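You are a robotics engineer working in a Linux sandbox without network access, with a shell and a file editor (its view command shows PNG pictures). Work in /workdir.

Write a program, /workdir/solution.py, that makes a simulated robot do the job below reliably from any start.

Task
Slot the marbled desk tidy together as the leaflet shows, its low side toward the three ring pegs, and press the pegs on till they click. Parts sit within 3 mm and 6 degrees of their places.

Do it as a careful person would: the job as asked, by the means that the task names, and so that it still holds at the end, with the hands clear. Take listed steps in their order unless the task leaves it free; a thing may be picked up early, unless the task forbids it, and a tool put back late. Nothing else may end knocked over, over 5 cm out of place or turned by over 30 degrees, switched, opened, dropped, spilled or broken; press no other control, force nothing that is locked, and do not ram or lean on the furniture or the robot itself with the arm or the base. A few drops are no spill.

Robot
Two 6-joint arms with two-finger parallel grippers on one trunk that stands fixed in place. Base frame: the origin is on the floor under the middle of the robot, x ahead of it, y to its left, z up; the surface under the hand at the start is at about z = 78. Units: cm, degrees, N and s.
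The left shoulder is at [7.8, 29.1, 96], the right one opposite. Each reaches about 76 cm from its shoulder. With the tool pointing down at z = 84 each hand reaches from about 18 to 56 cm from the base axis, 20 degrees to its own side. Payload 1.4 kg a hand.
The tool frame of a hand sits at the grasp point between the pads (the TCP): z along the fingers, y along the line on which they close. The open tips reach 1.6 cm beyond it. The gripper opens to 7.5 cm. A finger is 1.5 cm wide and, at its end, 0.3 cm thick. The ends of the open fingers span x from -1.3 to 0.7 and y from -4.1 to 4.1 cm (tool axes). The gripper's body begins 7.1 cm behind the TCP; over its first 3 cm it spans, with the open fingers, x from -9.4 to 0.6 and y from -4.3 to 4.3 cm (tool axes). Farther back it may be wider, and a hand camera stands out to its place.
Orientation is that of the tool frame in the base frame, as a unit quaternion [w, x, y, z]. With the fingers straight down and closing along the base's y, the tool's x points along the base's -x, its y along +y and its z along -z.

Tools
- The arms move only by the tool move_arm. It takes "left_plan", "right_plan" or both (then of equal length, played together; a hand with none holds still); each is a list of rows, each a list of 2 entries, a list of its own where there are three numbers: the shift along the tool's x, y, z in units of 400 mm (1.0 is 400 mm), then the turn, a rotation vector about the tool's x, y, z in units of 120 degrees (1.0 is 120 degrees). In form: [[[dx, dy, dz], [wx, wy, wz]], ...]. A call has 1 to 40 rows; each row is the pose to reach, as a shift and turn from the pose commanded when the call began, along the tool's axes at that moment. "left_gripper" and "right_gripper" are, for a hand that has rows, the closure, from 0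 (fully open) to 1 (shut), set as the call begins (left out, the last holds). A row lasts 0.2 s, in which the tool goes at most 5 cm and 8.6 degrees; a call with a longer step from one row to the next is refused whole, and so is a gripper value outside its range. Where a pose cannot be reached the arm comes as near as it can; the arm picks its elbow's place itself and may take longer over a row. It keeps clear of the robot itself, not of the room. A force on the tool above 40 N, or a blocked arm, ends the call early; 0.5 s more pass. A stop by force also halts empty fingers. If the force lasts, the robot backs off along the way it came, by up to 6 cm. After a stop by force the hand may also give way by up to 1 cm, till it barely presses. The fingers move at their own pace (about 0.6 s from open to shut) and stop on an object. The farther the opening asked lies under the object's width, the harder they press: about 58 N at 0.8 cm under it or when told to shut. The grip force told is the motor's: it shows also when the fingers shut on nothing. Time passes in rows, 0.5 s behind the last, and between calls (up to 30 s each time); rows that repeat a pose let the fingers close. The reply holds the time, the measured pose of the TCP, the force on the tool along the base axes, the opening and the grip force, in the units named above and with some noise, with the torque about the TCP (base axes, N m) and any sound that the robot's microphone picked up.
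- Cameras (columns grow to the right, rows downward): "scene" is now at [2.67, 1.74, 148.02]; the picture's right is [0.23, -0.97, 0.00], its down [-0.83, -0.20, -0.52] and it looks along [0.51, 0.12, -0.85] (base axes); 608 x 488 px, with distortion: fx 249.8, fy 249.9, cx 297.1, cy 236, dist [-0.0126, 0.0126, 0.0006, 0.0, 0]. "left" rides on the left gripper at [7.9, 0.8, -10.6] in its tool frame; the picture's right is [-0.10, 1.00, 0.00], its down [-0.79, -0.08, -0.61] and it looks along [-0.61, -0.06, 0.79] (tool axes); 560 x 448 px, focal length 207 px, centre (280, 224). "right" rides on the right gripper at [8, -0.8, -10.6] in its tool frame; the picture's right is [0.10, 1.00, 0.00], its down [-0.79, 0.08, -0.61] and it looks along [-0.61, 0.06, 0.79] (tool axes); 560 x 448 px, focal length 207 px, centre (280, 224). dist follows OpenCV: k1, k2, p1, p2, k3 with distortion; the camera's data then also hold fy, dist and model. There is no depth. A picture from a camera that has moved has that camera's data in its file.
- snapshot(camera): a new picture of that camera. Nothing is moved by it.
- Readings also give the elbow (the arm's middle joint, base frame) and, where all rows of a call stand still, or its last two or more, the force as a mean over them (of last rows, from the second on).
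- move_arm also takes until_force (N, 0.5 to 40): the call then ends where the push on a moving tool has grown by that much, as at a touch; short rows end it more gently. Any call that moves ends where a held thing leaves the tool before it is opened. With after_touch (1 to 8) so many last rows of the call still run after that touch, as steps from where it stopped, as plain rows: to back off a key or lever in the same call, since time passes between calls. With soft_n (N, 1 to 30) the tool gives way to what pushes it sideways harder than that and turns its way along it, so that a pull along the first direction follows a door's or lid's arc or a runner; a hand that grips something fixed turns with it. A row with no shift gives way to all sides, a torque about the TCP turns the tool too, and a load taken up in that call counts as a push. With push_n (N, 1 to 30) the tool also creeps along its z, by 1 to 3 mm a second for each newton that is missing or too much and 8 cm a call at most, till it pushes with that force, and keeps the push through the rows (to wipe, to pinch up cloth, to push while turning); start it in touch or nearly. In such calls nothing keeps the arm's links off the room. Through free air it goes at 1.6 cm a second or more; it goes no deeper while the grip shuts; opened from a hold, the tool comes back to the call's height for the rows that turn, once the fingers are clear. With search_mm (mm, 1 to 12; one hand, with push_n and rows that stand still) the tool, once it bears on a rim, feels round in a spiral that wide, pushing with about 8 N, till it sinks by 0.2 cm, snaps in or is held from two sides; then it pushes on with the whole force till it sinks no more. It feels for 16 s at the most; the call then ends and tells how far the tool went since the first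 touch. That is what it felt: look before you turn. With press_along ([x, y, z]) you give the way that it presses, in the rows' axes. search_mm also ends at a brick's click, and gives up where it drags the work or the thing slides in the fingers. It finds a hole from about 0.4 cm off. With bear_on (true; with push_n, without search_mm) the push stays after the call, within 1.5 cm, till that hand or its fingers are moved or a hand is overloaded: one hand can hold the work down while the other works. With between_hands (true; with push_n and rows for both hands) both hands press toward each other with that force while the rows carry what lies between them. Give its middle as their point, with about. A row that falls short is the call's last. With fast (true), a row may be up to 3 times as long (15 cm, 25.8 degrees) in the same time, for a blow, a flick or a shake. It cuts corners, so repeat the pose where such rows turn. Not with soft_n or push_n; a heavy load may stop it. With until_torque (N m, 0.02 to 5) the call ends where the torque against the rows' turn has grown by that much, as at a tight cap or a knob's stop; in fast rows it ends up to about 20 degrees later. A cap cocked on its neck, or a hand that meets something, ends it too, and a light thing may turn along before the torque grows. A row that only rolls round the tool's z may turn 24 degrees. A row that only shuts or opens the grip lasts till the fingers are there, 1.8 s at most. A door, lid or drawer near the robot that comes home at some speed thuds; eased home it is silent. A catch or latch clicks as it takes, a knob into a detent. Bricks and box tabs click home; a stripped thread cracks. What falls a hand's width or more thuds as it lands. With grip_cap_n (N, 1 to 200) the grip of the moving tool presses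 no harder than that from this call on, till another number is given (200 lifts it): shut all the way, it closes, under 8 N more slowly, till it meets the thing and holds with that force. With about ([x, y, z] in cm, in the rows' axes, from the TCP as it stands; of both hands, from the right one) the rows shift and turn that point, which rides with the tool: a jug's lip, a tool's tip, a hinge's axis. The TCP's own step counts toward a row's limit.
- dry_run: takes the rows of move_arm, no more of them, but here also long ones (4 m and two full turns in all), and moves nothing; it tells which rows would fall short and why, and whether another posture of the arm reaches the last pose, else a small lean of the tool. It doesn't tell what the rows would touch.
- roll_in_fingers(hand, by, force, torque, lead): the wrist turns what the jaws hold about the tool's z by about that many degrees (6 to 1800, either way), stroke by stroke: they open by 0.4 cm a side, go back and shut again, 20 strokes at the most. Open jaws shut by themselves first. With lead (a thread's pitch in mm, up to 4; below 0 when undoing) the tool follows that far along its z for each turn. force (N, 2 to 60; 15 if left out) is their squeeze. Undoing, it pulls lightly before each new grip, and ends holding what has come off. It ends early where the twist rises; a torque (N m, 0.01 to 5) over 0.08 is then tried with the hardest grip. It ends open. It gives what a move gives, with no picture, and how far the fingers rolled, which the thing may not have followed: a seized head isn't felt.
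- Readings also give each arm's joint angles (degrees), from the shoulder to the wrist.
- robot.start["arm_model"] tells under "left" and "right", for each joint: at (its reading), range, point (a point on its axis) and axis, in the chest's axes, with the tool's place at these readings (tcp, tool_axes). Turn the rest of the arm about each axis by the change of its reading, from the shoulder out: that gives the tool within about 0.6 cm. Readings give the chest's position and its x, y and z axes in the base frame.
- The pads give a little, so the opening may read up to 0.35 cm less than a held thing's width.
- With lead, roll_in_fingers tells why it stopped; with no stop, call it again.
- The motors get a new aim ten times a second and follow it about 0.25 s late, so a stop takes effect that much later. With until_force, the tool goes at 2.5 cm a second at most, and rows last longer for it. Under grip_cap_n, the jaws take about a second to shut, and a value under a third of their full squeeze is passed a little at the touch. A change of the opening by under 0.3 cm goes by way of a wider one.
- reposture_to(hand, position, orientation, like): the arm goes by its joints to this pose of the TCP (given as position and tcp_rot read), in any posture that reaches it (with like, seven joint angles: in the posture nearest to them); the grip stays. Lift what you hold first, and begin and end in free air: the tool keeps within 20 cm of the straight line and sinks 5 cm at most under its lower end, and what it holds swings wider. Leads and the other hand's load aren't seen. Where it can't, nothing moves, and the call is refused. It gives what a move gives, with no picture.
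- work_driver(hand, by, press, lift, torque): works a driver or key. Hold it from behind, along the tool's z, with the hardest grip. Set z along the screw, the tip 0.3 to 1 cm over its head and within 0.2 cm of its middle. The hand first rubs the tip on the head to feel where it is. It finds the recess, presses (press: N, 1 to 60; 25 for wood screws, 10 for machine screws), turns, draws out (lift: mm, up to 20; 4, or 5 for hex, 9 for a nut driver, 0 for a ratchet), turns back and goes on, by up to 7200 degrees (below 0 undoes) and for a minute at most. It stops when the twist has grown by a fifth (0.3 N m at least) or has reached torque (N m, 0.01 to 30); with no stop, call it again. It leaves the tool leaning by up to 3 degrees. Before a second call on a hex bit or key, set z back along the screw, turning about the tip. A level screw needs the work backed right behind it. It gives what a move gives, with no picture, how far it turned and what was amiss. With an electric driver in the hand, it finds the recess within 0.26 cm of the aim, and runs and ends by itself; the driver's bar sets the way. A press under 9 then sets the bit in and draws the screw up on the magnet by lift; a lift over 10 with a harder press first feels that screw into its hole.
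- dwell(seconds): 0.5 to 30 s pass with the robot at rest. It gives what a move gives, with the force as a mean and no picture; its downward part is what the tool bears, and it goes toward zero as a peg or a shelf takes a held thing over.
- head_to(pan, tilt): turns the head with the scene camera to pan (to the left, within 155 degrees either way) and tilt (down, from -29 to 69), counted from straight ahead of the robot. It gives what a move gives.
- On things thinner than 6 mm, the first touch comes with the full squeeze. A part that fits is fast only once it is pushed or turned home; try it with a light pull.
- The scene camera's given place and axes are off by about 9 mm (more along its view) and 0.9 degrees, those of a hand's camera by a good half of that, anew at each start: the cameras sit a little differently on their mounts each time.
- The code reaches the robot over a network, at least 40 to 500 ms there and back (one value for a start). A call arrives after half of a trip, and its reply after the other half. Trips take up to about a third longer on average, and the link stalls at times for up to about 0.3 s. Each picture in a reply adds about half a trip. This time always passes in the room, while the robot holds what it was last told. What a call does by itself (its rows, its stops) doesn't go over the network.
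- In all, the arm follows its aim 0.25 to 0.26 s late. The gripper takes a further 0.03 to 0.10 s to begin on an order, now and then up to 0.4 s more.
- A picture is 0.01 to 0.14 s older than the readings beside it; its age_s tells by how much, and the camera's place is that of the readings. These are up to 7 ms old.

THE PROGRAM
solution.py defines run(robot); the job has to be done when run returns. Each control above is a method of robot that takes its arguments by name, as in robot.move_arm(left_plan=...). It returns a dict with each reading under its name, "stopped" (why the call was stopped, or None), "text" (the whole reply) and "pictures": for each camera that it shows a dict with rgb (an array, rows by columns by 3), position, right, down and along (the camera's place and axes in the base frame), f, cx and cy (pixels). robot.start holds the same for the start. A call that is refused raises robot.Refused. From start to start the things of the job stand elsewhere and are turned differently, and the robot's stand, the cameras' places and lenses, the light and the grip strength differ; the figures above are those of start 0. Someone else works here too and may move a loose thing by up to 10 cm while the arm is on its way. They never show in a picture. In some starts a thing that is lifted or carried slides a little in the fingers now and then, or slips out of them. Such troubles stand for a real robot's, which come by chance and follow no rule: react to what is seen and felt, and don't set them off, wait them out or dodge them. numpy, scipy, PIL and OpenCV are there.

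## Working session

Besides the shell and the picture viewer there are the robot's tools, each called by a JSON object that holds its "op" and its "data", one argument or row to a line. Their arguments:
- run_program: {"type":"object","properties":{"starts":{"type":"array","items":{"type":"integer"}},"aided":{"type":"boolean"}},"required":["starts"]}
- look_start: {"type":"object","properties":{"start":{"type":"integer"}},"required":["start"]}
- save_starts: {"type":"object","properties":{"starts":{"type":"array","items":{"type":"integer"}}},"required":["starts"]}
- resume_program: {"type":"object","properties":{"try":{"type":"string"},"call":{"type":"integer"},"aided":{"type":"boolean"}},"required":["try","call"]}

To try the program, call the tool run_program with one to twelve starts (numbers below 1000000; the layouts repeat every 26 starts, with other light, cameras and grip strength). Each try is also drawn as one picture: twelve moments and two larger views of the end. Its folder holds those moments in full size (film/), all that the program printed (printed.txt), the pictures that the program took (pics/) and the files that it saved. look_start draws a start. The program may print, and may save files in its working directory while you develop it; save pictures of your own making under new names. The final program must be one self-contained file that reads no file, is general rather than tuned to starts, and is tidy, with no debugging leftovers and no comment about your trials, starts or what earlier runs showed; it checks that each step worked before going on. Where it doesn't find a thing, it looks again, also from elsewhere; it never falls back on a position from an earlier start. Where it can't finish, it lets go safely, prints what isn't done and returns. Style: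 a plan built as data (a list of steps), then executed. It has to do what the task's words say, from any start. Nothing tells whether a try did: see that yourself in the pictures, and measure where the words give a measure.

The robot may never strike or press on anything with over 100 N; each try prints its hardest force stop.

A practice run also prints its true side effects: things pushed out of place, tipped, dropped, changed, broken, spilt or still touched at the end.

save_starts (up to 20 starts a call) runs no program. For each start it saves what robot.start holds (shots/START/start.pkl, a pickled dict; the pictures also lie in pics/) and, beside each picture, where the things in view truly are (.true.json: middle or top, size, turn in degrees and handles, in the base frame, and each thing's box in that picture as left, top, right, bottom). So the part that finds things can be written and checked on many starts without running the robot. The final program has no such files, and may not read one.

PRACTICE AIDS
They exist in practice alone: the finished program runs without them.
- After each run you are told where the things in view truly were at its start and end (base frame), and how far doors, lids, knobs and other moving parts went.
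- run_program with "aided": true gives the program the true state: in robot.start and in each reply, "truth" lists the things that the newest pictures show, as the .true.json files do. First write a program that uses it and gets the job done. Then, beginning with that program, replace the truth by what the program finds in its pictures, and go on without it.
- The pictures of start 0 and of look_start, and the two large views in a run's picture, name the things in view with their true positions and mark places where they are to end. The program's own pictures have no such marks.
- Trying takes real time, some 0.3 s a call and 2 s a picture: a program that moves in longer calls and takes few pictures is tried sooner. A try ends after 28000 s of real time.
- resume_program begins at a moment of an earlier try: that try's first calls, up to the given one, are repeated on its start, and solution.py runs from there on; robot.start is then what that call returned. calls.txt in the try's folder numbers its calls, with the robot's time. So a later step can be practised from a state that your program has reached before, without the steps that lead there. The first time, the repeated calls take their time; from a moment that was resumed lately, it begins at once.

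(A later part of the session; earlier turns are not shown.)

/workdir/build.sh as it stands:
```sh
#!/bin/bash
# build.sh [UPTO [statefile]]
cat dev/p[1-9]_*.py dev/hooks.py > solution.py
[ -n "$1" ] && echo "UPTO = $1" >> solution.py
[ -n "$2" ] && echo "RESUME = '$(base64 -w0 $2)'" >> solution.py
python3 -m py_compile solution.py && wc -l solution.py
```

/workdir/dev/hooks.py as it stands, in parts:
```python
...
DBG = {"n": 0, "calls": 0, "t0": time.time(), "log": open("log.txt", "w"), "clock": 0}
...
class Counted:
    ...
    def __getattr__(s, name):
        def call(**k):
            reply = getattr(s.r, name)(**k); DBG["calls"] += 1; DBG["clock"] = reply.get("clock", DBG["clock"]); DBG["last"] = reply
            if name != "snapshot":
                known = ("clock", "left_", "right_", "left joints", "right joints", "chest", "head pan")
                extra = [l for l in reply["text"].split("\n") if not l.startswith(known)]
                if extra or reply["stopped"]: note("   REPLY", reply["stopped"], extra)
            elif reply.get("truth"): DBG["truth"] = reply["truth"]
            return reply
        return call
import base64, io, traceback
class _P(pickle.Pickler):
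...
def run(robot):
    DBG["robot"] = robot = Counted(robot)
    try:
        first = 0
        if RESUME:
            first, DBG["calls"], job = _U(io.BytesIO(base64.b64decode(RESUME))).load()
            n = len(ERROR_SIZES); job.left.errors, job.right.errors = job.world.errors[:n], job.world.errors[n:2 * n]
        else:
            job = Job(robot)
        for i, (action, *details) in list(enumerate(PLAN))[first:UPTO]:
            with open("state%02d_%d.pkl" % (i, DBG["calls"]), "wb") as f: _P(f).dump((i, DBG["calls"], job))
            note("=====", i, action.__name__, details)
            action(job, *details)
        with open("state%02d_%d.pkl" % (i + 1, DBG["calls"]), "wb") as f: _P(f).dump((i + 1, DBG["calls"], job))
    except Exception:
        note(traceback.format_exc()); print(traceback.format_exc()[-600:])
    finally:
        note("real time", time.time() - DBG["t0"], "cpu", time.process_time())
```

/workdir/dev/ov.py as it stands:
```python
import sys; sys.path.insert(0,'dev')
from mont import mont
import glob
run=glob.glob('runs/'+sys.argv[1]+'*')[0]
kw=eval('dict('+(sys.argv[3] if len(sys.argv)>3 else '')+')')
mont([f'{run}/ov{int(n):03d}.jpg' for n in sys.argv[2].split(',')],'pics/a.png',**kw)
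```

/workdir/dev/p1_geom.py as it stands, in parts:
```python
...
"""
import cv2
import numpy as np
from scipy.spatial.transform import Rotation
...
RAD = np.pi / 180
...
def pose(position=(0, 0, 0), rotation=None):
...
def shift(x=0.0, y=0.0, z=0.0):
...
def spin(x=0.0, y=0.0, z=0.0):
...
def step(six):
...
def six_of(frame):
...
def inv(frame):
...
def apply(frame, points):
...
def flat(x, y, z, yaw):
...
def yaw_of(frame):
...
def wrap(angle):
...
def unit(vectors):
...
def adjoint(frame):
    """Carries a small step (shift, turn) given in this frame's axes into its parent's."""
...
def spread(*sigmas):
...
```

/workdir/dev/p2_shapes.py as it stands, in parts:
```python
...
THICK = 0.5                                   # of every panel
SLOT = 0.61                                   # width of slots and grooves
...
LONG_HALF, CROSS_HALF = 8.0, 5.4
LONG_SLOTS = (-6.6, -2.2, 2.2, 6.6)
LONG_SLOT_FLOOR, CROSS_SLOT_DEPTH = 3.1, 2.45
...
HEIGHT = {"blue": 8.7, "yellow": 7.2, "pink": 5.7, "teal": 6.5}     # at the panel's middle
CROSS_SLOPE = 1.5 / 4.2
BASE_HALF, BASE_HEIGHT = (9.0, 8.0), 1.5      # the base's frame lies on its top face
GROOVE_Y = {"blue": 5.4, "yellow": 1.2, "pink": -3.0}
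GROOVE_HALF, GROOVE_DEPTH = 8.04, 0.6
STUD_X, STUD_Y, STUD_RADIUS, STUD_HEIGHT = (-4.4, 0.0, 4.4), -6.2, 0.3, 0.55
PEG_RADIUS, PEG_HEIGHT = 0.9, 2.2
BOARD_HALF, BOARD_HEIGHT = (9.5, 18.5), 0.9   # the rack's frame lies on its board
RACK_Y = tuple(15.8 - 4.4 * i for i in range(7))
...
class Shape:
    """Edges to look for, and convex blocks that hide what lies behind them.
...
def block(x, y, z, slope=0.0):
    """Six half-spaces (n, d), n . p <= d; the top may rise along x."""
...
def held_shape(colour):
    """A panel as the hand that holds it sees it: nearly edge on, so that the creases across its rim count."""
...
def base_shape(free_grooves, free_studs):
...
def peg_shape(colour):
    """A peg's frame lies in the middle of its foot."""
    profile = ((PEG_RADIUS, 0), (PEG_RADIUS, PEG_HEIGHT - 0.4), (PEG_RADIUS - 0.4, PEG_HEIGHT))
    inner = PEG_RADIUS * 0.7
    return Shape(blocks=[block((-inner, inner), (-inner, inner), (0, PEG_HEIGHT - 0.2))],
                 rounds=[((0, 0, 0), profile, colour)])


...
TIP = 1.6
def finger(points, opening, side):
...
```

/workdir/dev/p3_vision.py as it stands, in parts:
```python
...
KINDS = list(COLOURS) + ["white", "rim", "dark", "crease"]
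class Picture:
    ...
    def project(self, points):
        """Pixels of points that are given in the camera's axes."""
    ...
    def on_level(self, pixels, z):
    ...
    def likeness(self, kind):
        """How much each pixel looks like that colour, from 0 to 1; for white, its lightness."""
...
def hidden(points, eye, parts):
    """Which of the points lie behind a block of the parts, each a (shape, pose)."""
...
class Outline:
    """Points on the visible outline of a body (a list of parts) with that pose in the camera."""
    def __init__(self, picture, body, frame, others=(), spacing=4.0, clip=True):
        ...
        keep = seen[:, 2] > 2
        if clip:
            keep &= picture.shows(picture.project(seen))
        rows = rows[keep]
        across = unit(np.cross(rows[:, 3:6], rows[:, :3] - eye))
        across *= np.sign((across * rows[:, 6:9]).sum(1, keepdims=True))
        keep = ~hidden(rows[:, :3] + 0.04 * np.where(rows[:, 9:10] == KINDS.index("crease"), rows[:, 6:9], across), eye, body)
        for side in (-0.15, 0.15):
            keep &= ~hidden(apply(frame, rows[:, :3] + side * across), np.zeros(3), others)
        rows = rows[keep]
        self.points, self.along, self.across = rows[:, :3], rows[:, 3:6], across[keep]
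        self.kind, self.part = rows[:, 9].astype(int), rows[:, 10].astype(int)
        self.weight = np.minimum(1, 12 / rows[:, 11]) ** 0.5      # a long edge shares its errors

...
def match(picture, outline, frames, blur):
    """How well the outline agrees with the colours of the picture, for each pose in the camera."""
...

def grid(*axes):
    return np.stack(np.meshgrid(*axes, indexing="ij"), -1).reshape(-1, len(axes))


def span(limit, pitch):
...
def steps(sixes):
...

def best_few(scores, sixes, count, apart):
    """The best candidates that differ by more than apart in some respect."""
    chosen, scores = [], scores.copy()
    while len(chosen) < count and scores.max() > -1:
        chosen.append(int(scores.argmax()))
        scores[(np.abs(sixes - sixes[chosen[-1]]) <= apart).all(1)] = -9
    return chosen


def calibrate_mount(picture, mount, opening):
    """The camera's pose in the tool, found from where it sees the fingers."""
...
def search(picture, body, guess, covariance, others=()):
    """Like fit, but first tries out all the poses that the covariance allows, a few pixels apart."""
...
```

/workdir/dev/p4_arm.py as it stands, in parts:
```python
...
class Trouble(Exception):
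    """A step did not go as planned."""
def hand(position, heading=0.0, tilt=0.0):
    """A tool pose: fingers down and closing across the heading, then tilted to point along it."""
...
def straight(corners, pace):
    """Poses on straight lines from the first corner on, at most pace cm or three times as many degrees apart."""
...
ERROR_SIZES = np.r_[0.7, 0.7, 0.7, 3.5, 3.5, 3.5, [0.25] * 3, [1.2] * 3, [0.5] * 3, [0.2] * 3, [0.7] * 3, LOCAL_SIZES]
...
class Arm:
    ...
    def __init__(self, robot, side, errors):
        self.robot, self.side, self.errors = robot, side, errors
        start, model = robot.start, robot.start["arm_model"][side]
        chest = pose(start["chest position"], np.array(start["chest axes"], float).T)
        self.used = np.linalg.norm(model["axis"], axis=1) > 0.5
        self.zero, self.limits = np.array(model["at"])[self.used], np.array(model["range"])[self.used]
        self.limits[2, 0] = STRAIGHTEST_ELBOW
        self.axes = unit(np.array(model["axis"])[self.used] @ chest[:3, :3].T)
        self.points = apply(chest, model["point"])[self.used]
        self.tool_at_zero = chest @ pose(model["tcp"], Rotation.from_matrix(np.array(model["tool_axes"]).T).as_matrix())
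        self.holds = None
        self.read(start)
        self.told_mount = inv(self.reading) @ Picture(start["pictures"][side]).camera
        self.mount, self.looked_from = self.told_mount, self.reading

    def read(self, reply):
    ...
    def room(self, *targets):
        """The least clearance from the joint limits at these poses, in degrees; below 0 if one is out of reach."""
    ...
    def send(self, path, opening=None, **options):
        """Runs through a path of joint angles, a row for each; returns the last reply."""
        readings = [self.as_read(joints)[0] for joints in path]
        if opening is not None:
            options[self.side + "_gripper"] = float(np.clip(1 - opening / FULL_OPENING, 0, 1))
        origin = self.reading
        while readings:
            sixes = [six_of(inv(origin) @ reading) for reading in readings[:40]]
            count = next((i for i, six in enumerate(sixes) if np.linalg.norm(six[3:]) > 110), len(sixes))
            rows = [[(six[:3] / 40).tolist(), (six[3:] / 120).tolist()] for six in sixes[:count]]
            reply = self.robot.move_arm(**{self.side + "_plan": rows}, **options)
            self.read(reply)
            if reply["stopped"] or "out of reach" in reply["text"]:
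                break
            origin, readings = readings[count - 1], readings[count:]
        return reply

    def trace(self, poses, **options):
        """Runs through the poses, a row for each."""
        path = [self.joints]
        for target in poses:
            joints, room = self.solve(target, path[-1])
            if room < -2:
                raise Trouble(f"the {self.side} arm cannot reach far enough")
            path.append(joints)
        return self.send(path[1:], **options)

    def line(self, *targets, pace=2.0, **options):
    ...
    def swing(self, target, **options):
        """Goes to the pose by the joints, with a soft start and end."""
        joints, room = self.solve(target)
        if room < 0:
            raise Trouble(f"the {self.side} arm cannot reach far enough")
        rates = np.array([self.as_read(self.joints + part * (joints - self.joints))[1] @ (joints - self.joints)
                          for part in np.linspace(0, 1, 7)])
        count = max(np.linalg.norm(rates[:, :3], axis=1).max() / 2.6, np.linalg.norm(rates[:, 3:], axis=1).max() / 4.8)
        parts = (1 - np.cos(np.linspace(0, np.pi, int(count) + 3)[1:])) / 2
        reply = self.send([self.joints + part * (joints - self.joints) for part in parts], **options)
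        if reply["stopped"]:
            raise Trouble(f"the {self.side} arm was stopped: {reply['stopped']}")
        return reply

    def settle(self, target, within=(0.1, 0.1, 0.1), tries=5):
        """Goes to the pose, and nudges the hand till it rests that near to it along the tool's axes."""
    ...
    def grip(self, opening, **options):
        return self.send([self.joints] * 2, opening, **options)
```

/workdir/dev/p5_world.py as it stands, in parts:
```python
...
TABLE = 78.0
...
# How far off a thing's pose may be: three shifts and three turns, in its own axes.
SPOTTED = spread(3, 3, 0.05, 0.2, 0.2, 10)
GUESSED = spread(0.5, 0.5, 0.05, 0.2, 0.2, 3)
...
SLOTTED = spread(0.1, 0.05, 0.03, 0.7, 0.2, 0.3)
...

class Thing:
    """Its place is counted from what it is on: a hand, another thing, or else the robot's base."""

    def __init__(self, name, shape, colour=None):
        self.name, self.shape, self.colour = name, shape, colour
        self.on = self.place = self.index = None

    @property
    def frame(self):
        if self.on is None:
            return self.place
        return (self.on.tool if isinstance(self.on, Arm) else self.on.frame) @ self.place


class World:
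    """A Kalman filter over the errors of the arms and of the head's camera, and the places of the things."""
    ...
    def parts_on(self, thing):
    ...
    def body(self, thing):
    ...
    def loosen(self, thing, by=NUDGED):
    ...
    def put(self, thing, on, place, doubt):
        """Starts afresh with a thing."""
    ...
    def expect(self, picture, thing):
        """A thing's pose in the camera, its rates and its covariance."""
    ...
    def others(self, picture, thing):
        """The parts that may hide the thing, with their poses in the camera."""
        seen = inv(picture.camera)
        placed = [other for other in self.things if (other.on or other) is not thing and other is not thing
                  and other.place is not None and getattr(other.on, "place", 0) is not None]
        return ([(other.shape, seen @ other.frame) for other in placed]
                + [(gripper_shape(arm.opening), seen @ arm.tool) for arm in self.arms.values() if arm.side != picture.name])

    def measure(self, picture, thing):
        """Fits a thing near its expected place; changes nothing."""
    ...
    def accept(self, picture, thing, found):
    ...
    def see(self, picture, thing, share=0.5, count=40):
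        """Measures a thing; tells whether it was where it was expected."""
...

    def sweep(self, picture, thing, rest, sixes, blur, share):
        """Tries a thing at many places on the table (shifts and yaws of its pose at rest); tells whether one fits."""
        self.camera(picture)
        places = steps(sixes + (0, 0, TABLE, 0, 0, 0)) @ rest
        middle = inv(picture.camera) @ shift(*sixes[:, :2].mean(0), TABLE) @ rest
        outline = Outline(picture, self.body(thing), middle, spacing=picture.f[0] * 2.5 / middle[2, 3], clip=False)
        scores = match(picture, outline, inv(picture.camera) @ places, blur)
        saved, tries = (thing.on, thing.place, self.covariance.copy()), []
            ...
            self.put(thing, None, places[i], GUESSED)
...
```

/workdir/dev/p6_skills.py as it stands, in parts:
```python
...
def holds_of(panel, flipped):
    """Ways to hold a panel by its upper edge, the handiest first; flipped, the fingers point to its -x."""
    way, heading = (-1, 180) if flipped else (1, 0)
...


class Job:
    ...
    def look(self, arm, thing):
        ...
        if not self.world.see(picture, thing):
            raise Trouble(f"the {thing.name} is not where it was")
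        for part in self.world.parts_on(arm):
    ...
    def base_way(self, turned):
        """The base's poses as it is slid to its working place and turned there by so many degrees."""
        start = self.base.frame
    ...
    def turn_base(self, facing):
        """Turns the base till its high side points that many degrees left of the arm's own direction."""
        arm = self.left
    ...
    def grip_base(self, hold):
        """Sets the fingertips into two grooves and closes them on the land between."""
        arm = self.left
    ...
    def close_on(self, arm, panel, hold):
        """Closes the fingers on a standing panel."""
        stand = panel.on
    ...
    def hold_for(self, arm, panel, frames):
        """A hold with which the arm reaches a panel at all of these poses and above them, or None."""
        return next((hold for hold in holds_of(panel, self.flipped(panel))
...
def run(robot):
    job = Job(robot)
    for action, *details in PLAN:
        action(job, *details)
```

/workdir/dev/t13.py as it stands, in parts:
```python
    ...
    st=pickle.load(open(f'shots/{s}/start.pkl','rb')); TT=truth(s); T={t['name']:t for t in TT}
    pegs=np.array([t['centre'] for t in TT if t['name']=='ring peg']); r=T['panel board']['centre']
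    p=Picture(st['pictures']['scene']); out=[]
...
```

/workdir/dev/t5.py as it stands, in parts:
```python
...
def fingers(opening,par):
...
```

```bash
cd /workdir && cut -c1-260 runs/017_start0/log.txt | grep -v "see left \(rack\|base\)"
```

```text
214    0 ===== 10 peg_test [1]
215    0 see scene rack 0.99 88 [ 0.03  0.08 -0.02  0.04  0.05  0.07]
215    0 [(np.float64(1.9729143554275514), array([ 31.19, -11.05,  79.1 ]))]
217  306 see left purple peg 0.96 23 [ 0.22 -0.05  0.03 -0.03  0.01  0.04]
219  308 see left purple peg 0.90 26 [-0.01 -0.01  0.02 -0.01  0.01  0.01]
221  310 see left purple peg 0.94 31 [-0.01 -0.03  0.03 -0.    0.03  0.01]
223  311 see left purple peg 0.89 32 [ 0.01 -0.02  0.    0.02  0.01  0.  ]
223  311 peg [ 31.   -11.34  78.01]
225  312 see left purple peg 0.86 32 [-0.01  0.04 -0.01  0.02 -0.    0.01]
226  314 gripped 1.68 58.1 [-1.8  2.   1. ] [ 0.09 -0.07  0.12  0.23  0.28 -0.07]
227  314 see left purple peg 0.50 9 [ 0.01 -0.05  0.02 -0.   -0.01 -0.  ]
227  314 in hand [ 0.03  0.06 -0.13 -0.1  -0.29  0.06]
232  325 see left purple peg 0.56 10 [ 0.01 -0.01  0.02 -0.    0.01  0.  ]
234  327 see left purple peg 0.61 11 [-0.01 -0.02 -0.01  0.01 -0.01 -0.  ]
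236  329 see left purple peg 0.67 12 [-0.01 -0.01 -0.01  0.   -0.01 -0.  ]
241  334 hover [ 0.02 -0.06  1.02  0.   -0.13 -0.06]
243  336 see left purple peg 0.83 15 [-0. -0.  0.  0. -0. -0.]
243  336 down 0.0 [ 0.19 -0.02  0.26  0.26 -0.23 -0.1 ] [-1.6  1.   7.7]
244  339    REPLY None ['heard: snap']
245  339 see left purple peg 0.88 7 [-0.   -0.    0.01  0.   -0.01 -0.  ]
245  339 pressed 10 [ 0.2  -0.02 -0.03 -0.29 -0.27  0.17] [-10.2   0.8  20.3] ['stopped', 'text', 'clock', 'chest position', 'chest axes', 'head pan, tilt', 'heard', 'pictures']
247  342 see left purple peg 0.88 7 [-0.    0.    0.01 -0.   -0.01  0.  ]
247  342 pressed 16 [ 0.2  -0.01 -0.02 -0.38 -0.36  0.26] [-8.3  1.1 19.3] ['stopped', 'text', 'clock', 'chest position', 'chest axes', 'head pan, tilt', 'pictures']
249  345 see left purple peg 0.75 6 [-0.   -0.    0.    0.   -0.01 -0.  ]
249  345 pressed 22 [ 0.2  -0.01 -0.01 -0.46 -0.41  0.41] [-6.4  2.1 18.3] ['stopped', 'text', 'clock', 'chest position', 'chest axes', 'head pan, tilt', 'pictures']
251  348 see left purple peg 0.75 6 [-0.    0.    0.01 -0.   -0.01  0.  ]
251  348 pressed 30 [ 0.17 -0.02 -0.07 -0.81 -0.25  0.47] [-12.2   1.6  31.1] ['stopped', 'text', 'clock', 'chest position', 'chest axes', 'head pan, tilt', 'pictures']
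254  351 INSPECT purple peg 0.93 28 [ 0.06 -0.03  0.12  3.52  0.08  0.03]
254  351 ===== 11 peg_test [0]
255  351 see scene rack 0.99 88 [ 0.03  0.    0.   -0.03  0.05  0.05]
255  351 [(np.float64(3.8785358575630045), array([54.21, -9.21, 79.1 ])), (np.float64(1.654686012414825), array([ 29.21, -16.23,  79.1 ]))]
258  360 see left orange peg 0.93 26 [ 0.17 -0.07 -0.01  0.01 -0.   -0.  ]
260  362 see left orange peg 0.88 21 [ 0.04 -0.03 -0.01  0.    0.01  0.  ]
262  363 see left orange peg 0.96 25 [ 0.08 -0.04 -0.01  0.03  0.    0.02]
264  365 see left orange peg 0.59 17 [ 0.06 -0.15 -0.02  0.13  0.07 -0.01]
264  365 peg [53.95 -9.49 77.98]
270  371 see left orange peg 0.50 15 [ 0.07 -0.09 -0.01 -0.01  0.02  0.01]
271  373 gripped 1.66 57.2 [-4.9  4.8  1. ] [ 0.31  0.05 -0.08 -0.33  0.52  0.31]
272  373 see left orange peg 0.20 2 [ 0.01 -0.06  0.    0.01  0.    0.  ]
272  373 in hand [-0.14 -0.03  0.08  0.39 -0.39 -0.16]
272  373 Traceback (most recent call last):
  File "solution.py", line 1341, in run
    action(job, *details)
    ~~~~~~^^^^^^^^^^^^^^^
  File "solution.py", line 1252, in peg_test
    arm.line(lifted(arm.tool, 4))
    ~~~~~~~~^^^^^^^^^^^^^^^^^^^^^
  File "solution.py", line 725, in line
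    return self.trace(straight((self.tool, *targets), pace), **options)
           ~~~~~~~~~~^^^^^^^^^^^^^^^^^^^^^^^^^^^^^^^^^^^^^^^^^^^^^^^^^^
  File "solution.py", line 720, in trace
    raise Trouble(f"the {self.side} arm cannot reach far enough")
<run_path>.Trouble: the left arm cannot reach far enough

272  373 real time 121.44313597679138 cpu 6.65883144
```

```bash
cd /workdir
python3 dev/ov.py 017_start0 258,262,264,270 'cols=2,scale=1.0,crop=(240,200,880,680)'
```

```text
(no output)
```

View /workdir/pics/a.png

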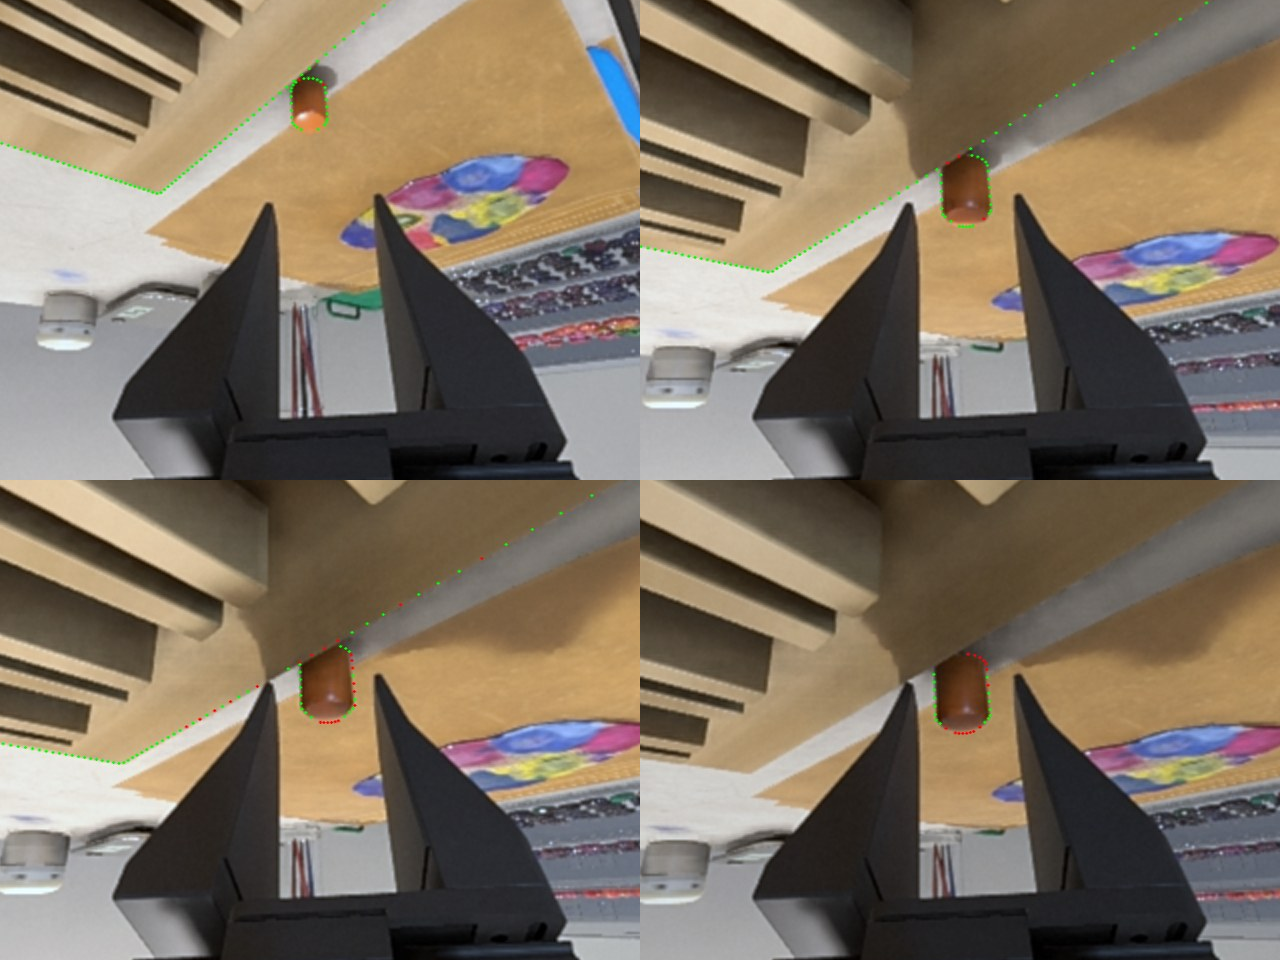

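```bash
cd /workdir && df -h . | tail -1; cat dev/load.py dev/ov.py dev/mont.py dev/t8.py; python3 - <<'EOF'
import pickle
d=pickle.load(open('shots/0/start.pkl','rb'))
print(d.keys()); print(d['arm_model']['left']['range'])
EOF
python3 - <<'EOF'
from PIL import Image
ims=[Image.open(f'/workdir/shots/{s}/pics/000_scene.png').convert('RGB').crop((0,60,608,400)) for s in (2,6,8,15,17,20)]
W=Image.new('RGB',(608*2,340*3))
for i,im in enumerate(ims): W.paste(im,((i%2)*608,(i//2)*340))
W.save('/workdir/pics/a.png')
EOF
```

```text
/dev/vda        252G  1.9G   80G   3% /
for f in ('p1_geom','p2_shapes','p3_vision','p4_arm','p5_world','dbg'): exec(open(f'dev/{f}.py').read())
def note(*a): print('   ',*a)
class Fake:
    def __init__(s,st): s.start=st
def truth(s):
    th={}
    for c in ['scene','left','right']:
        for t in json.load(open(f'shots/{s}/pics/000_{c}.true.json'))['things']: th[(t['name'],tuple(t['centre']))]=t
    return list(th.values())
def overlay(*a): pass
import sys; sys.path.insert(0,'dev')
from mont import mont
import glob
run=glob.glob('runs/'+sys.argv[1]+'*')[0]
kw=eval('dict('+(sys.argv[3] if len(sys.argv)>3 else '')+')')
mont([f'{run}/ov{int(n):03d}.jpg' for n in sys.argv[2].split(',')],'pics/a.png',**kw)
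import sys,glob
from PIL import Image
import numpy as np
def mont(files,out,cols=3,scale=1,rot=False,crop=None):
    ims=[Image.open(f).convert('RGB') for f in files]
    if crop: ims=[i.crop(crop) for i in ims]
    if rot: ims=[i.rotate(180) for i in ims]
    ims=[i.resize((int(i.width*scale),int(i.height*scale)),Image.BICUBIC) for i in ims]
    w=max(i.width for i in ims);h=max(i.height for i in ims)
    M=Image.new('RGB',(w*min(cols,len(ims)),h*((len(ims)+cols-1)//cols)))
    for k,i in enumerate(ims): M.paste(i,((k%cols)*w,(k//cols)*h))
    M.save(out)
if __name__=='__main__':
    f=[x for x in sorted(glob.glob(sys.argv[1]+'/pics/*.png')) if '/000_' not in x]
    kw=eval('dict('+(sys.argv[3] if len(sys.argv)>3 else '')+')')
    f=eval('f['+(sys.argv[2] if len(sys.argv)>2 else ':')+']'); print([x.split('/')[-1] for x in f])
    mont(f,'pics/a.png',**kw)
exec(open('dev/lib0.py').read())
import json
def ok(K,p,R):
    q,m=K.ik(np.array(p),R); return m>2 and q[2]>15
def mint(K,p,yaws):
    for t in range(0,65,5):
        if any(ok(K,p,rz(y)@ry(-t)@DOWN) for y in yaws): return t
    return 99
for s in range(26):
    st=pickle.load(open(f'shots/{s}/start.pkl','rb')); KL,KR=Kin(st,'left'),Kin(st,'right')
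    th={}
    for c in ['scene','left','right']:
        for t in json.load(open(f'shots/{s}/pics/000_{c}.true.json'))['things']: th[(t['name'],tuple(t['centre']))]=t
    P=sorted([t for t in th.values() if t['name'] in('long panel','cross panel')],key=lambda t:-t['centre'][1])
    tops=[85.4,87.6,85.4,84.6,85.4,86.1,85.4]
    f=lambda K:' '.join('%2d'%mint(K,[t['centre'][0],t['centre'][1],z+2],[0]) for t,z in zip(P,tops))
    pegs=[t['centre'] for t in th.values() if t['name']=='ring peg']
    g=lambda K,y0:' '.join('%2d'%mint(K,[c[0],c[1],c[2]+3],[np.degrees(np.arctan2(c[1]-y0,c[0]-6))]) for c in pegs)
    b=[t for t in th.values() if t['name']=='tidy base'][0]
    print('%2d'%s,'L',f(KL),'| R',f(KR),'| pegs L',g(KL,30),'R',g(KR,-30),'| rack',P[3]['centre'][:2],'base',b['centre'][:2])
dict_keys(['stopped', 'text', 'clock', 'left_position', 'left_tcp_rot', 'left_force', 'left_torque', 'left_opening', 'left_finger_force', 'left_joint angles', 'left_elbow', 'right_position', 'right_tcp_rot', 'right_force', 'right_torque', 'right_opening', 'right_finger_force', 'right_joint angles', 'right_elbow', 'chest position', 'chest axes', 'head pan, tilt', 'pictures', 'arm_model'])
[[-148.0, 173.0], [-88.0, 118.0], [0.0, 0.0], [2.0, 175.0], [-88.0, 88.0], [2.0, 178.0], [-118.0, 118.0]]
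```

View /workdir/pics/a.png

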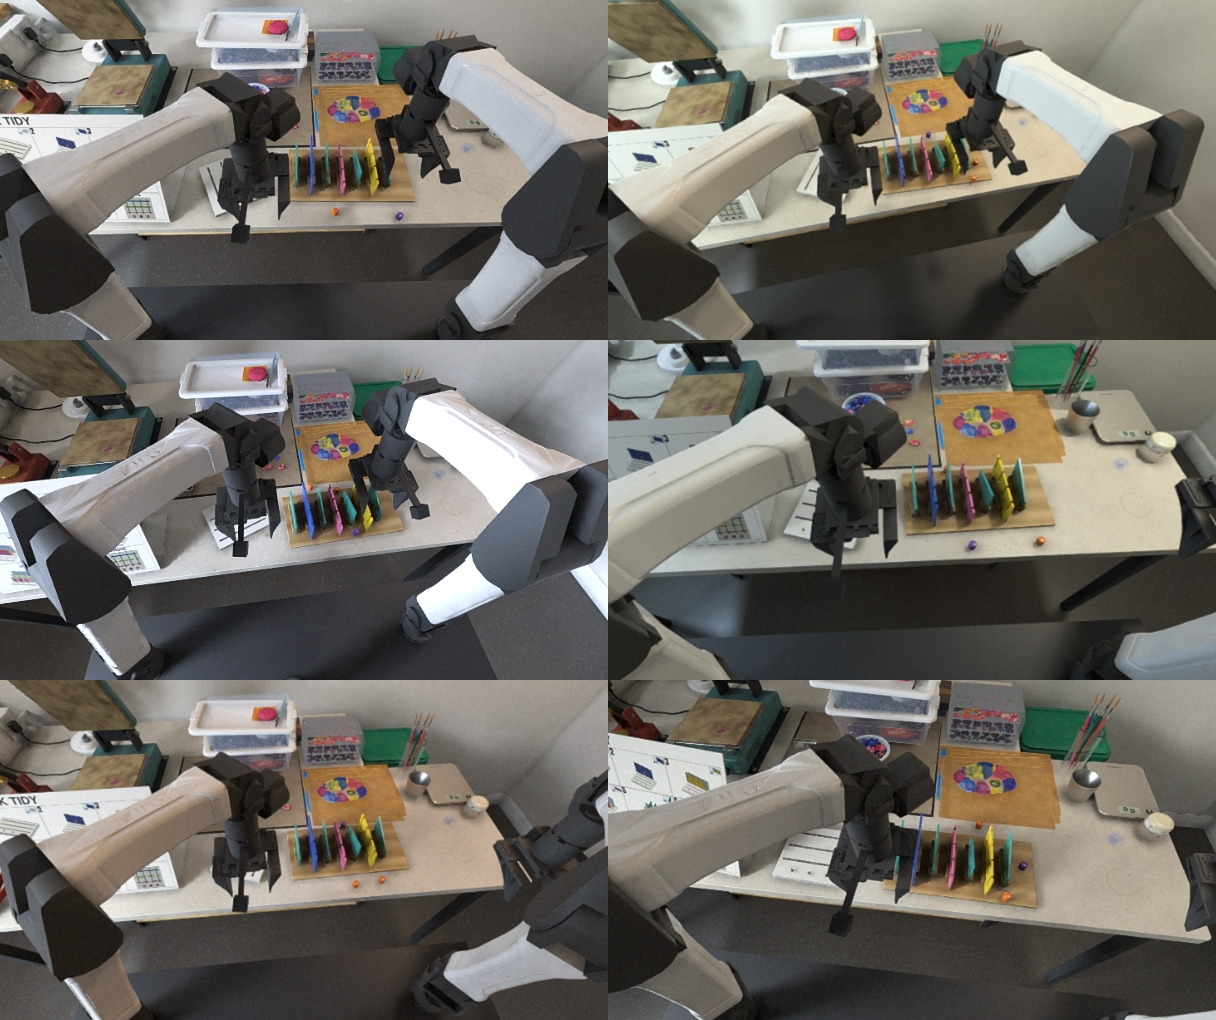

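```bash
cd /workdir && python3 - <<'EOF'
def sub(path, old, new, count=1):
    s=open(path).read()
    assert old in s, (path, old)
    open(path,'w').write(s.replace(old,new,count))
# shapes
sub('dev/p2_shapes.py','''    profile = ((PEG_RADIUS, 0), (PEG_RADIUS, PEG_HEIGHT - 0.4), (PEG_RADIUS - 0.4, PEG_HEIGHT))
    inner = PEG_RADIUS * 0.7
    return Shape(blocks=[block((-inner, inner), (-inner, inner), (0, PEG_HEIGHT - 0.2))],
                 rounds=[((0, 0, 0), profile, colour)])
''','''    profile = ((PEG_RADIUS, 0), (PEG_RADIUS, PEG_HEIGHT - 0.25), (PEG_RADIUS - 0.25, PEG_HEIGHT))
    inner = PEG_RADIUS * 0.7
    return Shape(blocks=[block((-inner, inner), (-inner, inner), (0, PEG_HEIGHT - 0.2))],
                 rounds=[((0, 0, 0), profile, colour)])
''')
s=open('dev/p2_shapes.py').read().rstrip()+'''


def filled(corners, pitch):
    """Points all over a four-cornered face."""
    a, b, c, d = np.array(corners, float)
    counts = [int(max(np.linalg.norm(p - q), np.linalg.norm(r - s)) / pitch) + 2 for p, q, r, s in ((a, b, d, c), (a, d, b, c))]
    u, v = grid(*(np.linspace(0, 1, count) for count in counts)).T[..., None]
    return (a * (1 - u) + b * u) * (1 - v) + (d * (1 - u) + c * u) * v


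# A finger's cross-sections: z, x of its rear and front edge, and its thickness.
FINGER_CUTS = ((1.57, -0.4, 0.4, 0.2), (1.0, -1.15, 0.75, 0.3), (-0.3, -2.1, 0.75, 0.45), (-1.3, -2.8, 0.75, 0.6),
               (-3.3, -4.0, 0.75, 1.45), (-7.1, -5.0, 0.75, 2.6))
FINGER_POINTS = np.vstack([filled([(r, t * out, z), (f, t * out, z), (g, u * out, w), (s, u * out, w)], 0.4 - z / 8)
                           for (z, r, f, t), (w, s, g, u) in zip(FINGER_CUTS, FINGER_CUTS[1:]) for out in (0, 1)])
BODY_POINTS = np.vstack([filled([(x, -wide, z), (x, wide, z), (u, wide, w), (u, -wide, w)], 1.0) for x, z, u, w, wide in (
    (-9.6, -6.9, 0.8, -6.9, 4.6), (-9.6, -6.9, -9.6, -12, 4.6), (0.8, -8.5, 6.2, -11.6, 1.5),
    (6.2, -11.6, 9.8, -9.1, 3.0), (9.8, -9.1, 11.3, -11.1, 3.0))])


def hand_points(opening):
    return np.vstack([finger(FINGER_POINTS, opening, -1), finger(FINGER_POINTS, opening, 1), BODY_POINTS])


'''
open('dev/p2_shapes.py','w').write(s)
# move grid/span/steps to geom
v=open('dev/p3_vision.py').read()
a=v.index("def grid(*axes):"); b=v.index("def best_few(")
g=open('dev/p1_geom.py').read().rstrip()+"\n\n\n"+v[a:b]
open('dev/p1_geom.py','w').write(g)
open('dev/p3_vision.py','w').write(v[:a]+v[b:])
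sub('dev/p3_vision.py','''            keep &= ~hidden(apply(frame, rows[:, :3] + side * across), np.zeros(3), others)''',
'''            beside = apply(frame, rows[:, :3] + side * across)
            keep &= ~hidden(beside - 0.45 * unit(beside), np.zeros(3), others)''')
# arm
sub('dev/p4_arm.py','''        self.holds = None
''','''        self.heard = ""
''')
sub('dev/p4_arm.py','''            self.read(reply)
            if reply["stopped"] or "out of reach" in reply["text"]:
                break
            origin, readings = readings[count - 1], readings[count:]
        return reply
''','''            self.read(reply)
            self.heard += str(reply.get("heard", ""))
            if reply["stopped"]:
                raise Trouble(f"the {self.side} arm was stopped ({reply['stopped']})")
            if "out of reach" in reply["text"]:
                raise Trouble(f"the {self.side} arm fell short")
            origin, readings = readings[count - 1], readings[count:]
''')
sub('dev/p4_arm.py','''        """Runs through a path of joint angles, a row for each; returns the last reply."""''','''        """Runs through a path of joint angles, a row for each."""''')
sub('dev/p4_arm.py','''        return self.send(path[1:], **options)''','''        self.send(path[1:], **options)''')
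sub('dev/p4_arm.py','''        return self.trace(straight((self.tool, *targets), pace), **options)''','''        self.trace(straight((self.tool, *targets), pace), **options)''')
sub('dev/p4_arm.py','''        reply = self.send([self.joints + part * (joints - self.joints) for part in parts], **options)
        if reply["stopped"]:
            raise Trouble(f"the {self.side} arm was stopped: {reply['stopped']}")
        return reply
''','''        self.send([self.joints + part * (joints - self.joints) for part in parts], **options)
''')
sub('dev/p4_arm.py','''        return self.send([self.joints] * 2, opening, **options)''','''        self.send([self.joints] * 2, opening, **options)''')
# world
sub('dev/p5_world.py','''    @property
    def frame(self):''','''    @property
    def known(self):
        return self.place is not None and (not isinstance(self.on, Thing) or self.on.known)

    @property
    def frame(self):''')
sub('dev/p5_world.py','''        placed = [other for other in self.things if (other.on or other) is not thing and other is not thing
                  and other.place is not None and getattr(other.on, "place", 0) is not None]
        return ([(other.shape, seen @ other.frame) for other in placed]
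''','''        return ([(other.shape, seen @ other.frame) for other in self.things if other.known and thing not in (other, other.on)]
''')
s=open('dev/p5_world.py').read()
a=s.index("    def sweep(")
s=s[:a]+'''    def choose(self, picture, thing, places, doubt, share, count):
        """Tries a loose thing at these places, with a doubt in the base's axes; tells whether it is at one."""
        saved, tries = (thing.on, thing.place, self.covariance.copy()), []
        for place in places:
            self.put(thing, None, place, own_axes(place, doubt))
            tries.append((self.measure(picture, thing), place))
        found, place = max(tries, key=lambda t: t[0].count * t[0].share ** 2)
        note("choose", picture.name, thing.name, [("%.2f" % f.share, f.count) for f, w in tries], place[:3, 3], yaw_of(place))
        overlay(picture, found, thing.name)
        if found.share < share or found.count < count:
            thing.on, thing.place, self.covariance = saved
            return False
        self.put(thing, None, place, own_axes(place, doubt + SPOTTED))
        self.accept(picture, thing, found)
        return True

    def sweep(self, picture, thing, height, middle, reach, yaws, share):
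        """Tries the rack or the base all over a piece of the table, at these yaws; tells whether it is there."""
        self.camera(picture)
        seen, scores, sixes = inv(picture.camera), [], []
        pitch = 0.75
        blur = 1.2 if picture.name == "scene" else 2.0
        for some in np.array_split(yaws, max(1, len(yaws) // 6)):
            typical = seen @ flat(*middle, TABLE + height, np.mean(some))
            outline = Outline(picture, self.body(thing), typical, spacing=picture.f[0] * 2.5 / max(typical[2, 3], 15), clip=False)
            sixes.append(grid(middle[0] + span(reach[0], pitch), middle[1] + span(reach[1], pitch), [TABLE + height], [0], [0], some))
            scores.append(match(picture, outline, seen @ steps(sixes[-1]), blur))
        sixes = np.vstack(sixes)
        best = best_few(np.concatenate(scores), sixes, 6, (2, 2, 1, 1, 1, 12))
        return self.choose(picture, thing, steps(sixes[best]), GUESSED, share, 60)

    def clearance(self, tool, opening, *spared):
        """How far a hand with that pose keeps from the table and from all known things but the spared ones."""
        points = apply(tool, hand_points(opening))
        least = points[:, 2].min() - TABLE
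        for thing in self.things:
            if thing.known and thing not in spared and not isinstance(thing.on, Arm):
                planes = np.array(thing.shape.blocks)
                outside = apply(inv(thing.frame), points) @ planes[..., :3].reshape(-1, 3).T - planes[..., 3].ravel()
                least = min(least, outside.reshape(len(points), -1, 6).max(2).min() - 0.3 * (thing in self.pegs))
        return least


'''
s=s.replace('''class Thing:''','''def own_axes(frame, doubt):
    about = adjoint(pose(rotation=frame[:3, :3].T))
    return about @ doubt @ about.T


class Thing:''')
s=s.replace("SPOTTED = spread(3, 3, 0.05, 0.2, 0.2, 10)","SPOTTED = spread(3, 3, 0, 0, 0, 10)")
open('dev/p5_world.py','w').write(s)
EOF
git init -q . 2>/dev/null; cp dev/p6_skills.py dev/old_p6_skills.py; rm dev/p6_skills.py
cat > dev/p6_hands.py <<'EOF'
# ---------------------------------------------------------------- looking and getting about

TRAVEL = 92.0                                 # an empty hand passes over all panels at this height
ROOM = 6.0                                    # degrees that a planned pose keeps from the joints' limits


def lifted(frame, by):
    return shift(z=by) @ frame


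def first(options, trouble):
    """The first of the options; it is a trouble if there is none."""
    for option in options:
        return option
    raise Trouble(trouble)


class Bench:
    """What all steps share: finding things, and moving the hands between them."""

    def __init__(self, robot):
        self.robot, self.world = robot, World(robot)
        self.left, self.right = self.world.arms["left"], self.world.arms["right"]
        self.rack, self.base = self.world.rack, self.world.base
        for arm in (self.left, self.right):
            arm.mount = inv(calibrate_mount(Picture(robot.start["pictures"][arm.side]), arm.mount, arm.opening).frame)

    def home(self):
        """Where the base is worked on: left of the rack, clear of the leaflet."""
        middle = apply(self.rack.frame, (-1, 33.5, 0))
        return np.array([max(middle[0], 41.0), middle[1]])

    def held(self, arm):
        return next(iter(self.world.parts_on(arm)), None)

    def above(self, arm, tool, height=TRAVEL):
        """A pose of that height from which the arm can come straight to the given one, or None."""
        rise = max(0, height - tool[2, 3])
        back, inward = -tool[:3, 2] * (1, 1, 0) / -tool[2, 2], unit((arm.points[0] - tool[:3, 3]) * (1, 1, 0))
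        shifts = [back * min(rise, 9)] + [inward * by for by in (0, 4, 8, 12, 16)]
        return next((high for by in shifts if arm.room(high := pose(by + (0, 0, rise)) @ tool) > ROOM), None)

    def rise(self, arm):
        if arm.tool[2, 3] < TRAVEL - 1:
            high = self.above(arm, arm.tool)
            arm.line(arm.tool @ shift(z=-6) if high is None else high)

    def travel(self, arm, target, **options):
        """Takes an empty hand up and over to above the pose."""
        high = self.above(arm, target)
        if high is None:
            raise Trouble(f"the {arm.side} arm cannot get above its work")
        self.rise(arm)
        arm.swing(high, **options)

    def park(self, arm, aside=(0, 0)):
        x, y = (29, self.home()[1] - 3) if arm is self.left and self.rack.known else (30, 14 if arm is self.left else -38)
        target = hand((x + aside[0], y + aside[1], 99))
        if np.abs(six_of(inv(arm.tool) @ target)).max() > 4:
            self.travel(arm, target)

    def find_rack(self):
        world = self.world
        for aside in ((0, 0), (-6, 3), (-8, -6)):
            self.park(self.right, aside)
            if aside[0]:
                self.park(self.left, aside)
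            picture = world.picture("scene")
            if world.sweep(picture, self.rack, BOARD_HEIGHT, (45, -8), (18, 28), span(20, 4), 0.45):
                return
        raise Trouble("the rack is not to be seen")

    def find_base(self):
        world = self.world
        for aside in ((0, 0), (-4, 4), (4, -6)):
            self.park(self.left, aside)
            picture = world.picture("left")
            world.see(picture, self.rack, 0.45)
            if world.sweep(picture, self.base, BASE_HEIGHT, self.home() + (3, 2), (17, 17), np.arange(0, 360, 5), 0.65):
                return
        raise Trouble("the base is not to be seen")

    def survey(self):
        """Makes sure of where the rack and the base are."""
        for thing, find in ((self.rack, self.find_rack), (self.base, self.find_base)):
            if not thing.known:
                find()

    def look(self, arm, thing):
        """Measures the rack or the base, and what the hand holds, in a new picture."""
        picture = self.world.picture(arm.side)
        if not self.world.see(picture, thing, 0.45, 25):
            self.world.loosen(thing, GUESSED)
            if not self.world.see(picture, thing, 0.5, 25):
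                thing.place = None
                raise Trouble(f"the {thing.name} is not where it was")
        self.check_hold(arm, picture)
        return picture

    def check_hold(self, arm, picture):
        """Measures how the part sits in the fingers."""
        part = self.held(arm)
        if part in self.world.pegs:
            self.world.loosen(part, spread(0.03, 0.01, 0.03, 0.1, 0.5, 0))
            self.world.see(picture, part, 0.4, 6)
        elif part:
            about = adjoint(inv(part.place))
            doubt = about @ spread(0.05, 0.05, 0.05, 0.4, 1.2, 0.4) @ about.T
            found = search(picture, [(held_shape(part.colour), np.eye(4))], inv(arm.mount) @ part.place, doubt, self.world.others(picture, part))
            cr = found.outline.kind == KINDS.index("crease")  # debug
            note("held", part.name, "%.2f" % found.share, found.count, found.hits[cr].sum(), cr.sum(), six_of(inv(part.place) @ arm.mount @ found.frame))
            overlay(picture, found, "held")
            part.place = arm.mount @ found.frame

    def close(self, arm, width, asked=0.0):
        """Closes the fingers, and makes sure that they hold something of that width."""
        arm.grip(asked)
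        if not width - 0.35 < arm.opening < width + 0.15:
            arm.grip(asked)
        note("gripped", arm.opening, arm.squeeze, arm.force)
        if not width - 0.35 < arm.opening < width + 0.15:
            raise Trouble(f"the {arm.side} hand closed to {arm.opening} cm, not on what it was meant to hold")

    def recover(self):
        """Brings the hands up, after a step has gone wrong; a hand keeps its part if it still has it."""
        for arm in (self.left, self.right):
            part = self.held(arm)
            if part:
                arm.grip(0)
                if arm.opening < (0.2 if part in self.world.panels else 1.3):
                    note("LOST", part.name)
                    part.on = part.place = None
            elif arm.squeeze > 5:
                arm.grip(arm.opening + 0.6)
            if arm.tool[2, 3] < TRAVEL - 1:
                high = lifted(arm.tool, 3)
                arm.line(high if arm.room(high) > 0 else arm.tool @ shift(z=-3), pace=0.7)
                self.rise(arm)


EOF
cat > dev/p7_panels.py <<'EOF'
# ---------------------------------------------------------------- the base and the panels

CLEAR = 88.8                                  # a carried panel's lower edge passes over all panels at this height
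PANEL_OPENING = 2.2
LAND = 4.2 - SLOT                             # between two grooves
TILTS = (25, 30, 35, 40, 45)


def holds_of(panel, flipped):
    """Ways to hold a panel by its upper edge, the handiest first; flipped, the fingers point to its -x."""
    way, heading = (-1, 180) if flipped else (1, 0)
    if panel.colour == "teal":
        x, depth = (-2.15, 0.2) if flipped else (-2.45, 0.4)
        return [hand((x, 0, HEIGHT["teal"] + x * CROSS_SLOPE - depth), heading, tilt) for tilt in TILTS]
    return [hand((way * x, 0, HEIGHT[panel.colour] - 0.9), heading, tilt) for x in (0.2, -2.0) for tilt in TILTS]


def flipped(panel):
    """Whether a panel stands in the rack, or is held, with its +x toward the robot."""
    return (panel.place[0, 0] < 0) != isinstance(panel.on, Arm)


class Panels(Bench):
    def long_panel(self, colour):
        return next(panel for panel in self.world.panels if panel.colour == colour)

    def seated(self, part, seat):
        """Notes that a part now belongs to the base."""
        self.world.put(part, self.base, seat, SLOTTED)
        taken = [other.place[0, 3] for other in self.world.pegs if other.on is self.base]
        self.base.shape = base_shape([colour for colour in GROOVE_Y if self.long_panel(colour).on is not self.base],
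                                     [x for x in STUD_X if all(abs(x - other) > 1 for other in taken)])

    def base_way(self, turned):
        """The base's poses as it is slid to its working place and turned there by so many degrees."""
        start = self.base.frame
        there = pose((*self.home(), start[2, 3]), start[:3, :3])
        return [start] + [there @ spin(z=part * turned) for part in (0, 0.25, 0.5, 0.75, 1)]

    def turn_base(self, facing):
        """Turns the base till its high side points that many degrees left of the arm's own direction."""
        arm, world, yellow = self.left, self.world, self.long_panel("yellow")
        if yellow.on is self.base:
            holds = [yellow.place @ hand((0, 0, HEIGHT["yellow"] - depth), heading, tilt) @ shift(x=0.2)
                     for depth, tilt, heading in grid([0.6, 0.1], [10, 20, 30], [0, 180])]
            holds = [hold for hold in holds if world.clearance(self.base.frame @ hold, PANEL_OPENING, yellow) > 0.2]
        else:
            lands = [-0.9] if world.parts_on(self.base) else [-0.9, 3.3]
            holds = [hand((0, y, -0.5), heading, tilt) @ shift(z=-TIP) for tilt, y, heading in grid([0, 15, 30], lands, [0, 180])]
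        for _ in range(5):
            due = wrap(arm.bearing(self.home()) + facing - 90 - yaw_of(self.base.frame))
            if abs(due) < 8 and np.linalg.norm(self.base.frame[:2, 3] - self.home()) < 3:
                return
            turned, hold = first(((turned, hold) for turned in (due, due - 360 * np.sign(due), due / 2, 0) for hold in holds
                                  if abs(turned) < 200 and arm.room(lifted(self.base.frame @ hold, 3), *straight(
                                      [frame @ hold for frame in self.base_way(turned)], 8)) > ROOM), "the base is out of reach")
            note("turn", due, turned)
            if yellow.on is self.base:
                self.close_on(arm, yellow, inv(yellow.place) @ hold)
            else:
                self.grip_base(hold)
            world.loosen(self.base)
            self.look(arm, self.base)
            held = inv(self.base.frame) @ arm.tool
            try:
                arm.trace([frame @ held for frame in straight(self.base_way(turned), 1.2)])
            finally:
                now = arm.tool @ inv(held)
                world.put(self.base, None, flat(*now[:2, 3], TABLE + BASE_HEIGHT, yaw_of(now)), GUESSED)
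            note("turned", arm.opening, arm.squeeze, arm.force)
            arm.grip(PANEL_OPENING if yellow.on is self.base else LAND + 0.3)
            arm.line(lifted(arm.tool, 3))
            self.look(arm, self.base)
        raise Trouble("the base does not follow the hand")

    def grip_base(self, hold):
        """Sets the fingertips into two grooves and closes them on the land between."""
        arm = self.left
        over = lambda height: lifted(self.base.frame @ hold, height)
        self.travel(arm, over(3), opening=LAND + 0.3)
        for height in (3, 0.9):
            self.look(arm, self.base)
            arm.line(over(height))
        self.look(arm, self.base)
        arm.settle(over(0.8), (0.3, 0.05, 0.15))
        arm.line(over(0), pace=0.4)
        self.close(arm, LAND, LAND - 0.6)

    def close_on(self, arm, panel, hold):
        """Closes the fingers on a standing panel."""
        stand = panel.on
        self.travel(arm, panel.frame @ hold, opening=PANEL_OPENING)
        self.look(arm, stand)
        arm.line(panel.frame @ hold @ shift(z=-3.5))
        self.look(arm, stand)
        arm.line(panel.frame @ hold, pace=1.0)
        self.look(arm, stand)
        arm.settle(panel.frame @ hold, (0.15, 0.06, 0.15))
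        self.close(arm, THICK)

    def way_out(self, arm, frame, hold):
        """The tool's poses from a panel's place to above all panels, or None."""
        tool = frame @ hold
        back = -unit(tool[:3, 2] * (1, 1, 0))
        for by in (0, 3, 6, 9, 12):
            way = [tool, lifted(tool, 2.8), pose(back * by + (0, 0, CLEAR - frame[2, 3])) @ tool]
            if arm.room(*way) > ROOM:
                return way
        return None

    def hold_for(self, arm, panel, frames):
        """A hold with which the arm reaches a panel at all of these poses and above them, or None."""
        return next((hold for hold in holds_of(panel, flipped(panel))
                     if all(self.way_out(arm, frame, hold) for frame in frames)), None)

    def pick(self, arm, panel, hold):
        way = self.way_out(arm, panel.frame, hold)
        self.close_on(arm, panel, hold)
        self.world.loosen(self.rack)
        self.look(arm, self.rack)
        held = inv(panel.frame) @ arm.tool
        heading = np.arctan2(-hold[0, 1], hold[1, 1]) / RAD
        hold = hand(held[:3, 3] * (1, 0, 1), heading, np.arcsin(-held[2, 0]) / RAD)
        moves = [pose(tool[:3, 3] - way[0][:3, 3]) @ panel.frame @ hold for tool in way]
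        self.world.put(panel, arm, inv(hold), spread(0.05, 0.05, 0.05, 0.2, 0.3, 0.2))
        arm.line(moves[1], pace=1.0)
        arm.line(moves[2])

    def let_go(self, arm, panel):
        """Opens the hand on a panel that has been put somewhere, and looks whether it stands there."""
        self.world.loosen(panel.on)
        arm.grip(PANEL_OPENING)
        arm.line(lifted(arm.tool, 2.5), pace=1.0)
        self.rise(arm)
        picture = self.look(arm, panel.on)
        guess, _, doubt = self.world.expect(picture, panel)
        found = search(picture, self.world.body(panel), guess, doubt + spread(0.1, 0, 0.1, 4, 1, 0), self.world.others(picture, panel))
        note("INSPECT", panel.name, "%.2f" % found.share, found.count, six_of(inv(guess) @ found.frame))
        overlay(picture, found, "insp")

    def free_slots(self, panel):
        taken = [part.place[1, 3] for part in self.world.parts_on(self.rack)]
        return [flat(0, y, 0, 180 * flipped(panel)) for y in RACK_Y if all(abs(y - other) > 2 for other in taken)]

    def fetch(self, panel, seat, facing):
        """Gets a panel into the left hand, so that the hand reaches its seat with it."""
        arm = self.left
        self.survey()
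        if panel.on is arm and self.way_out(arm, self.base.frame @ seat, inv(panel.place)):
            return
        if isinstance(panel.on, Arm):
            self.shelve(panel.on, panel)
        if panel.on is not self.rack:
            raise Trouble(f"the {panel.name} is lost")
        self.turn_base(facing)
        if self.hold_for(arm, panel, [panel.frame, self.base.frame @ seat]) is None:
            self.ferry(panel)
        hold = self.hold_for(arm, panel, [panel.frame, self.base.frame @ seat])
        if hold is None:
            raise Trouble(f"the {panel.name} is out of reach")
        note("hold", six_of(hold))
        self.pick(arm, panel, hold)

    def ferry(self, panel):
        """The right hand moves a panel to a slot of the rack that is nearer to the left one."""
        holds = (self.hold_for(self.right, panel, [panel.frame, self.rack.frame @ place]) for place in self.free_slots(panel)
                 if self.hold_for(self.left, panel, [self.rack.frame @ place]) is not None)
        hold = first((hold for hold in holds if hold is not None), f"the {panel.name} is out of reach")
        self.park(self.left)
        self.pick(self.right, panel, hold)
        self.shelve(self.right, panel)

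    def shelve(self, arm, panel):
        """Stands the panel that a hand holds in the leftmost free slot of the rack that it reaches."""
        place, way = first(((place, way) for place in self.free_slots(panel)
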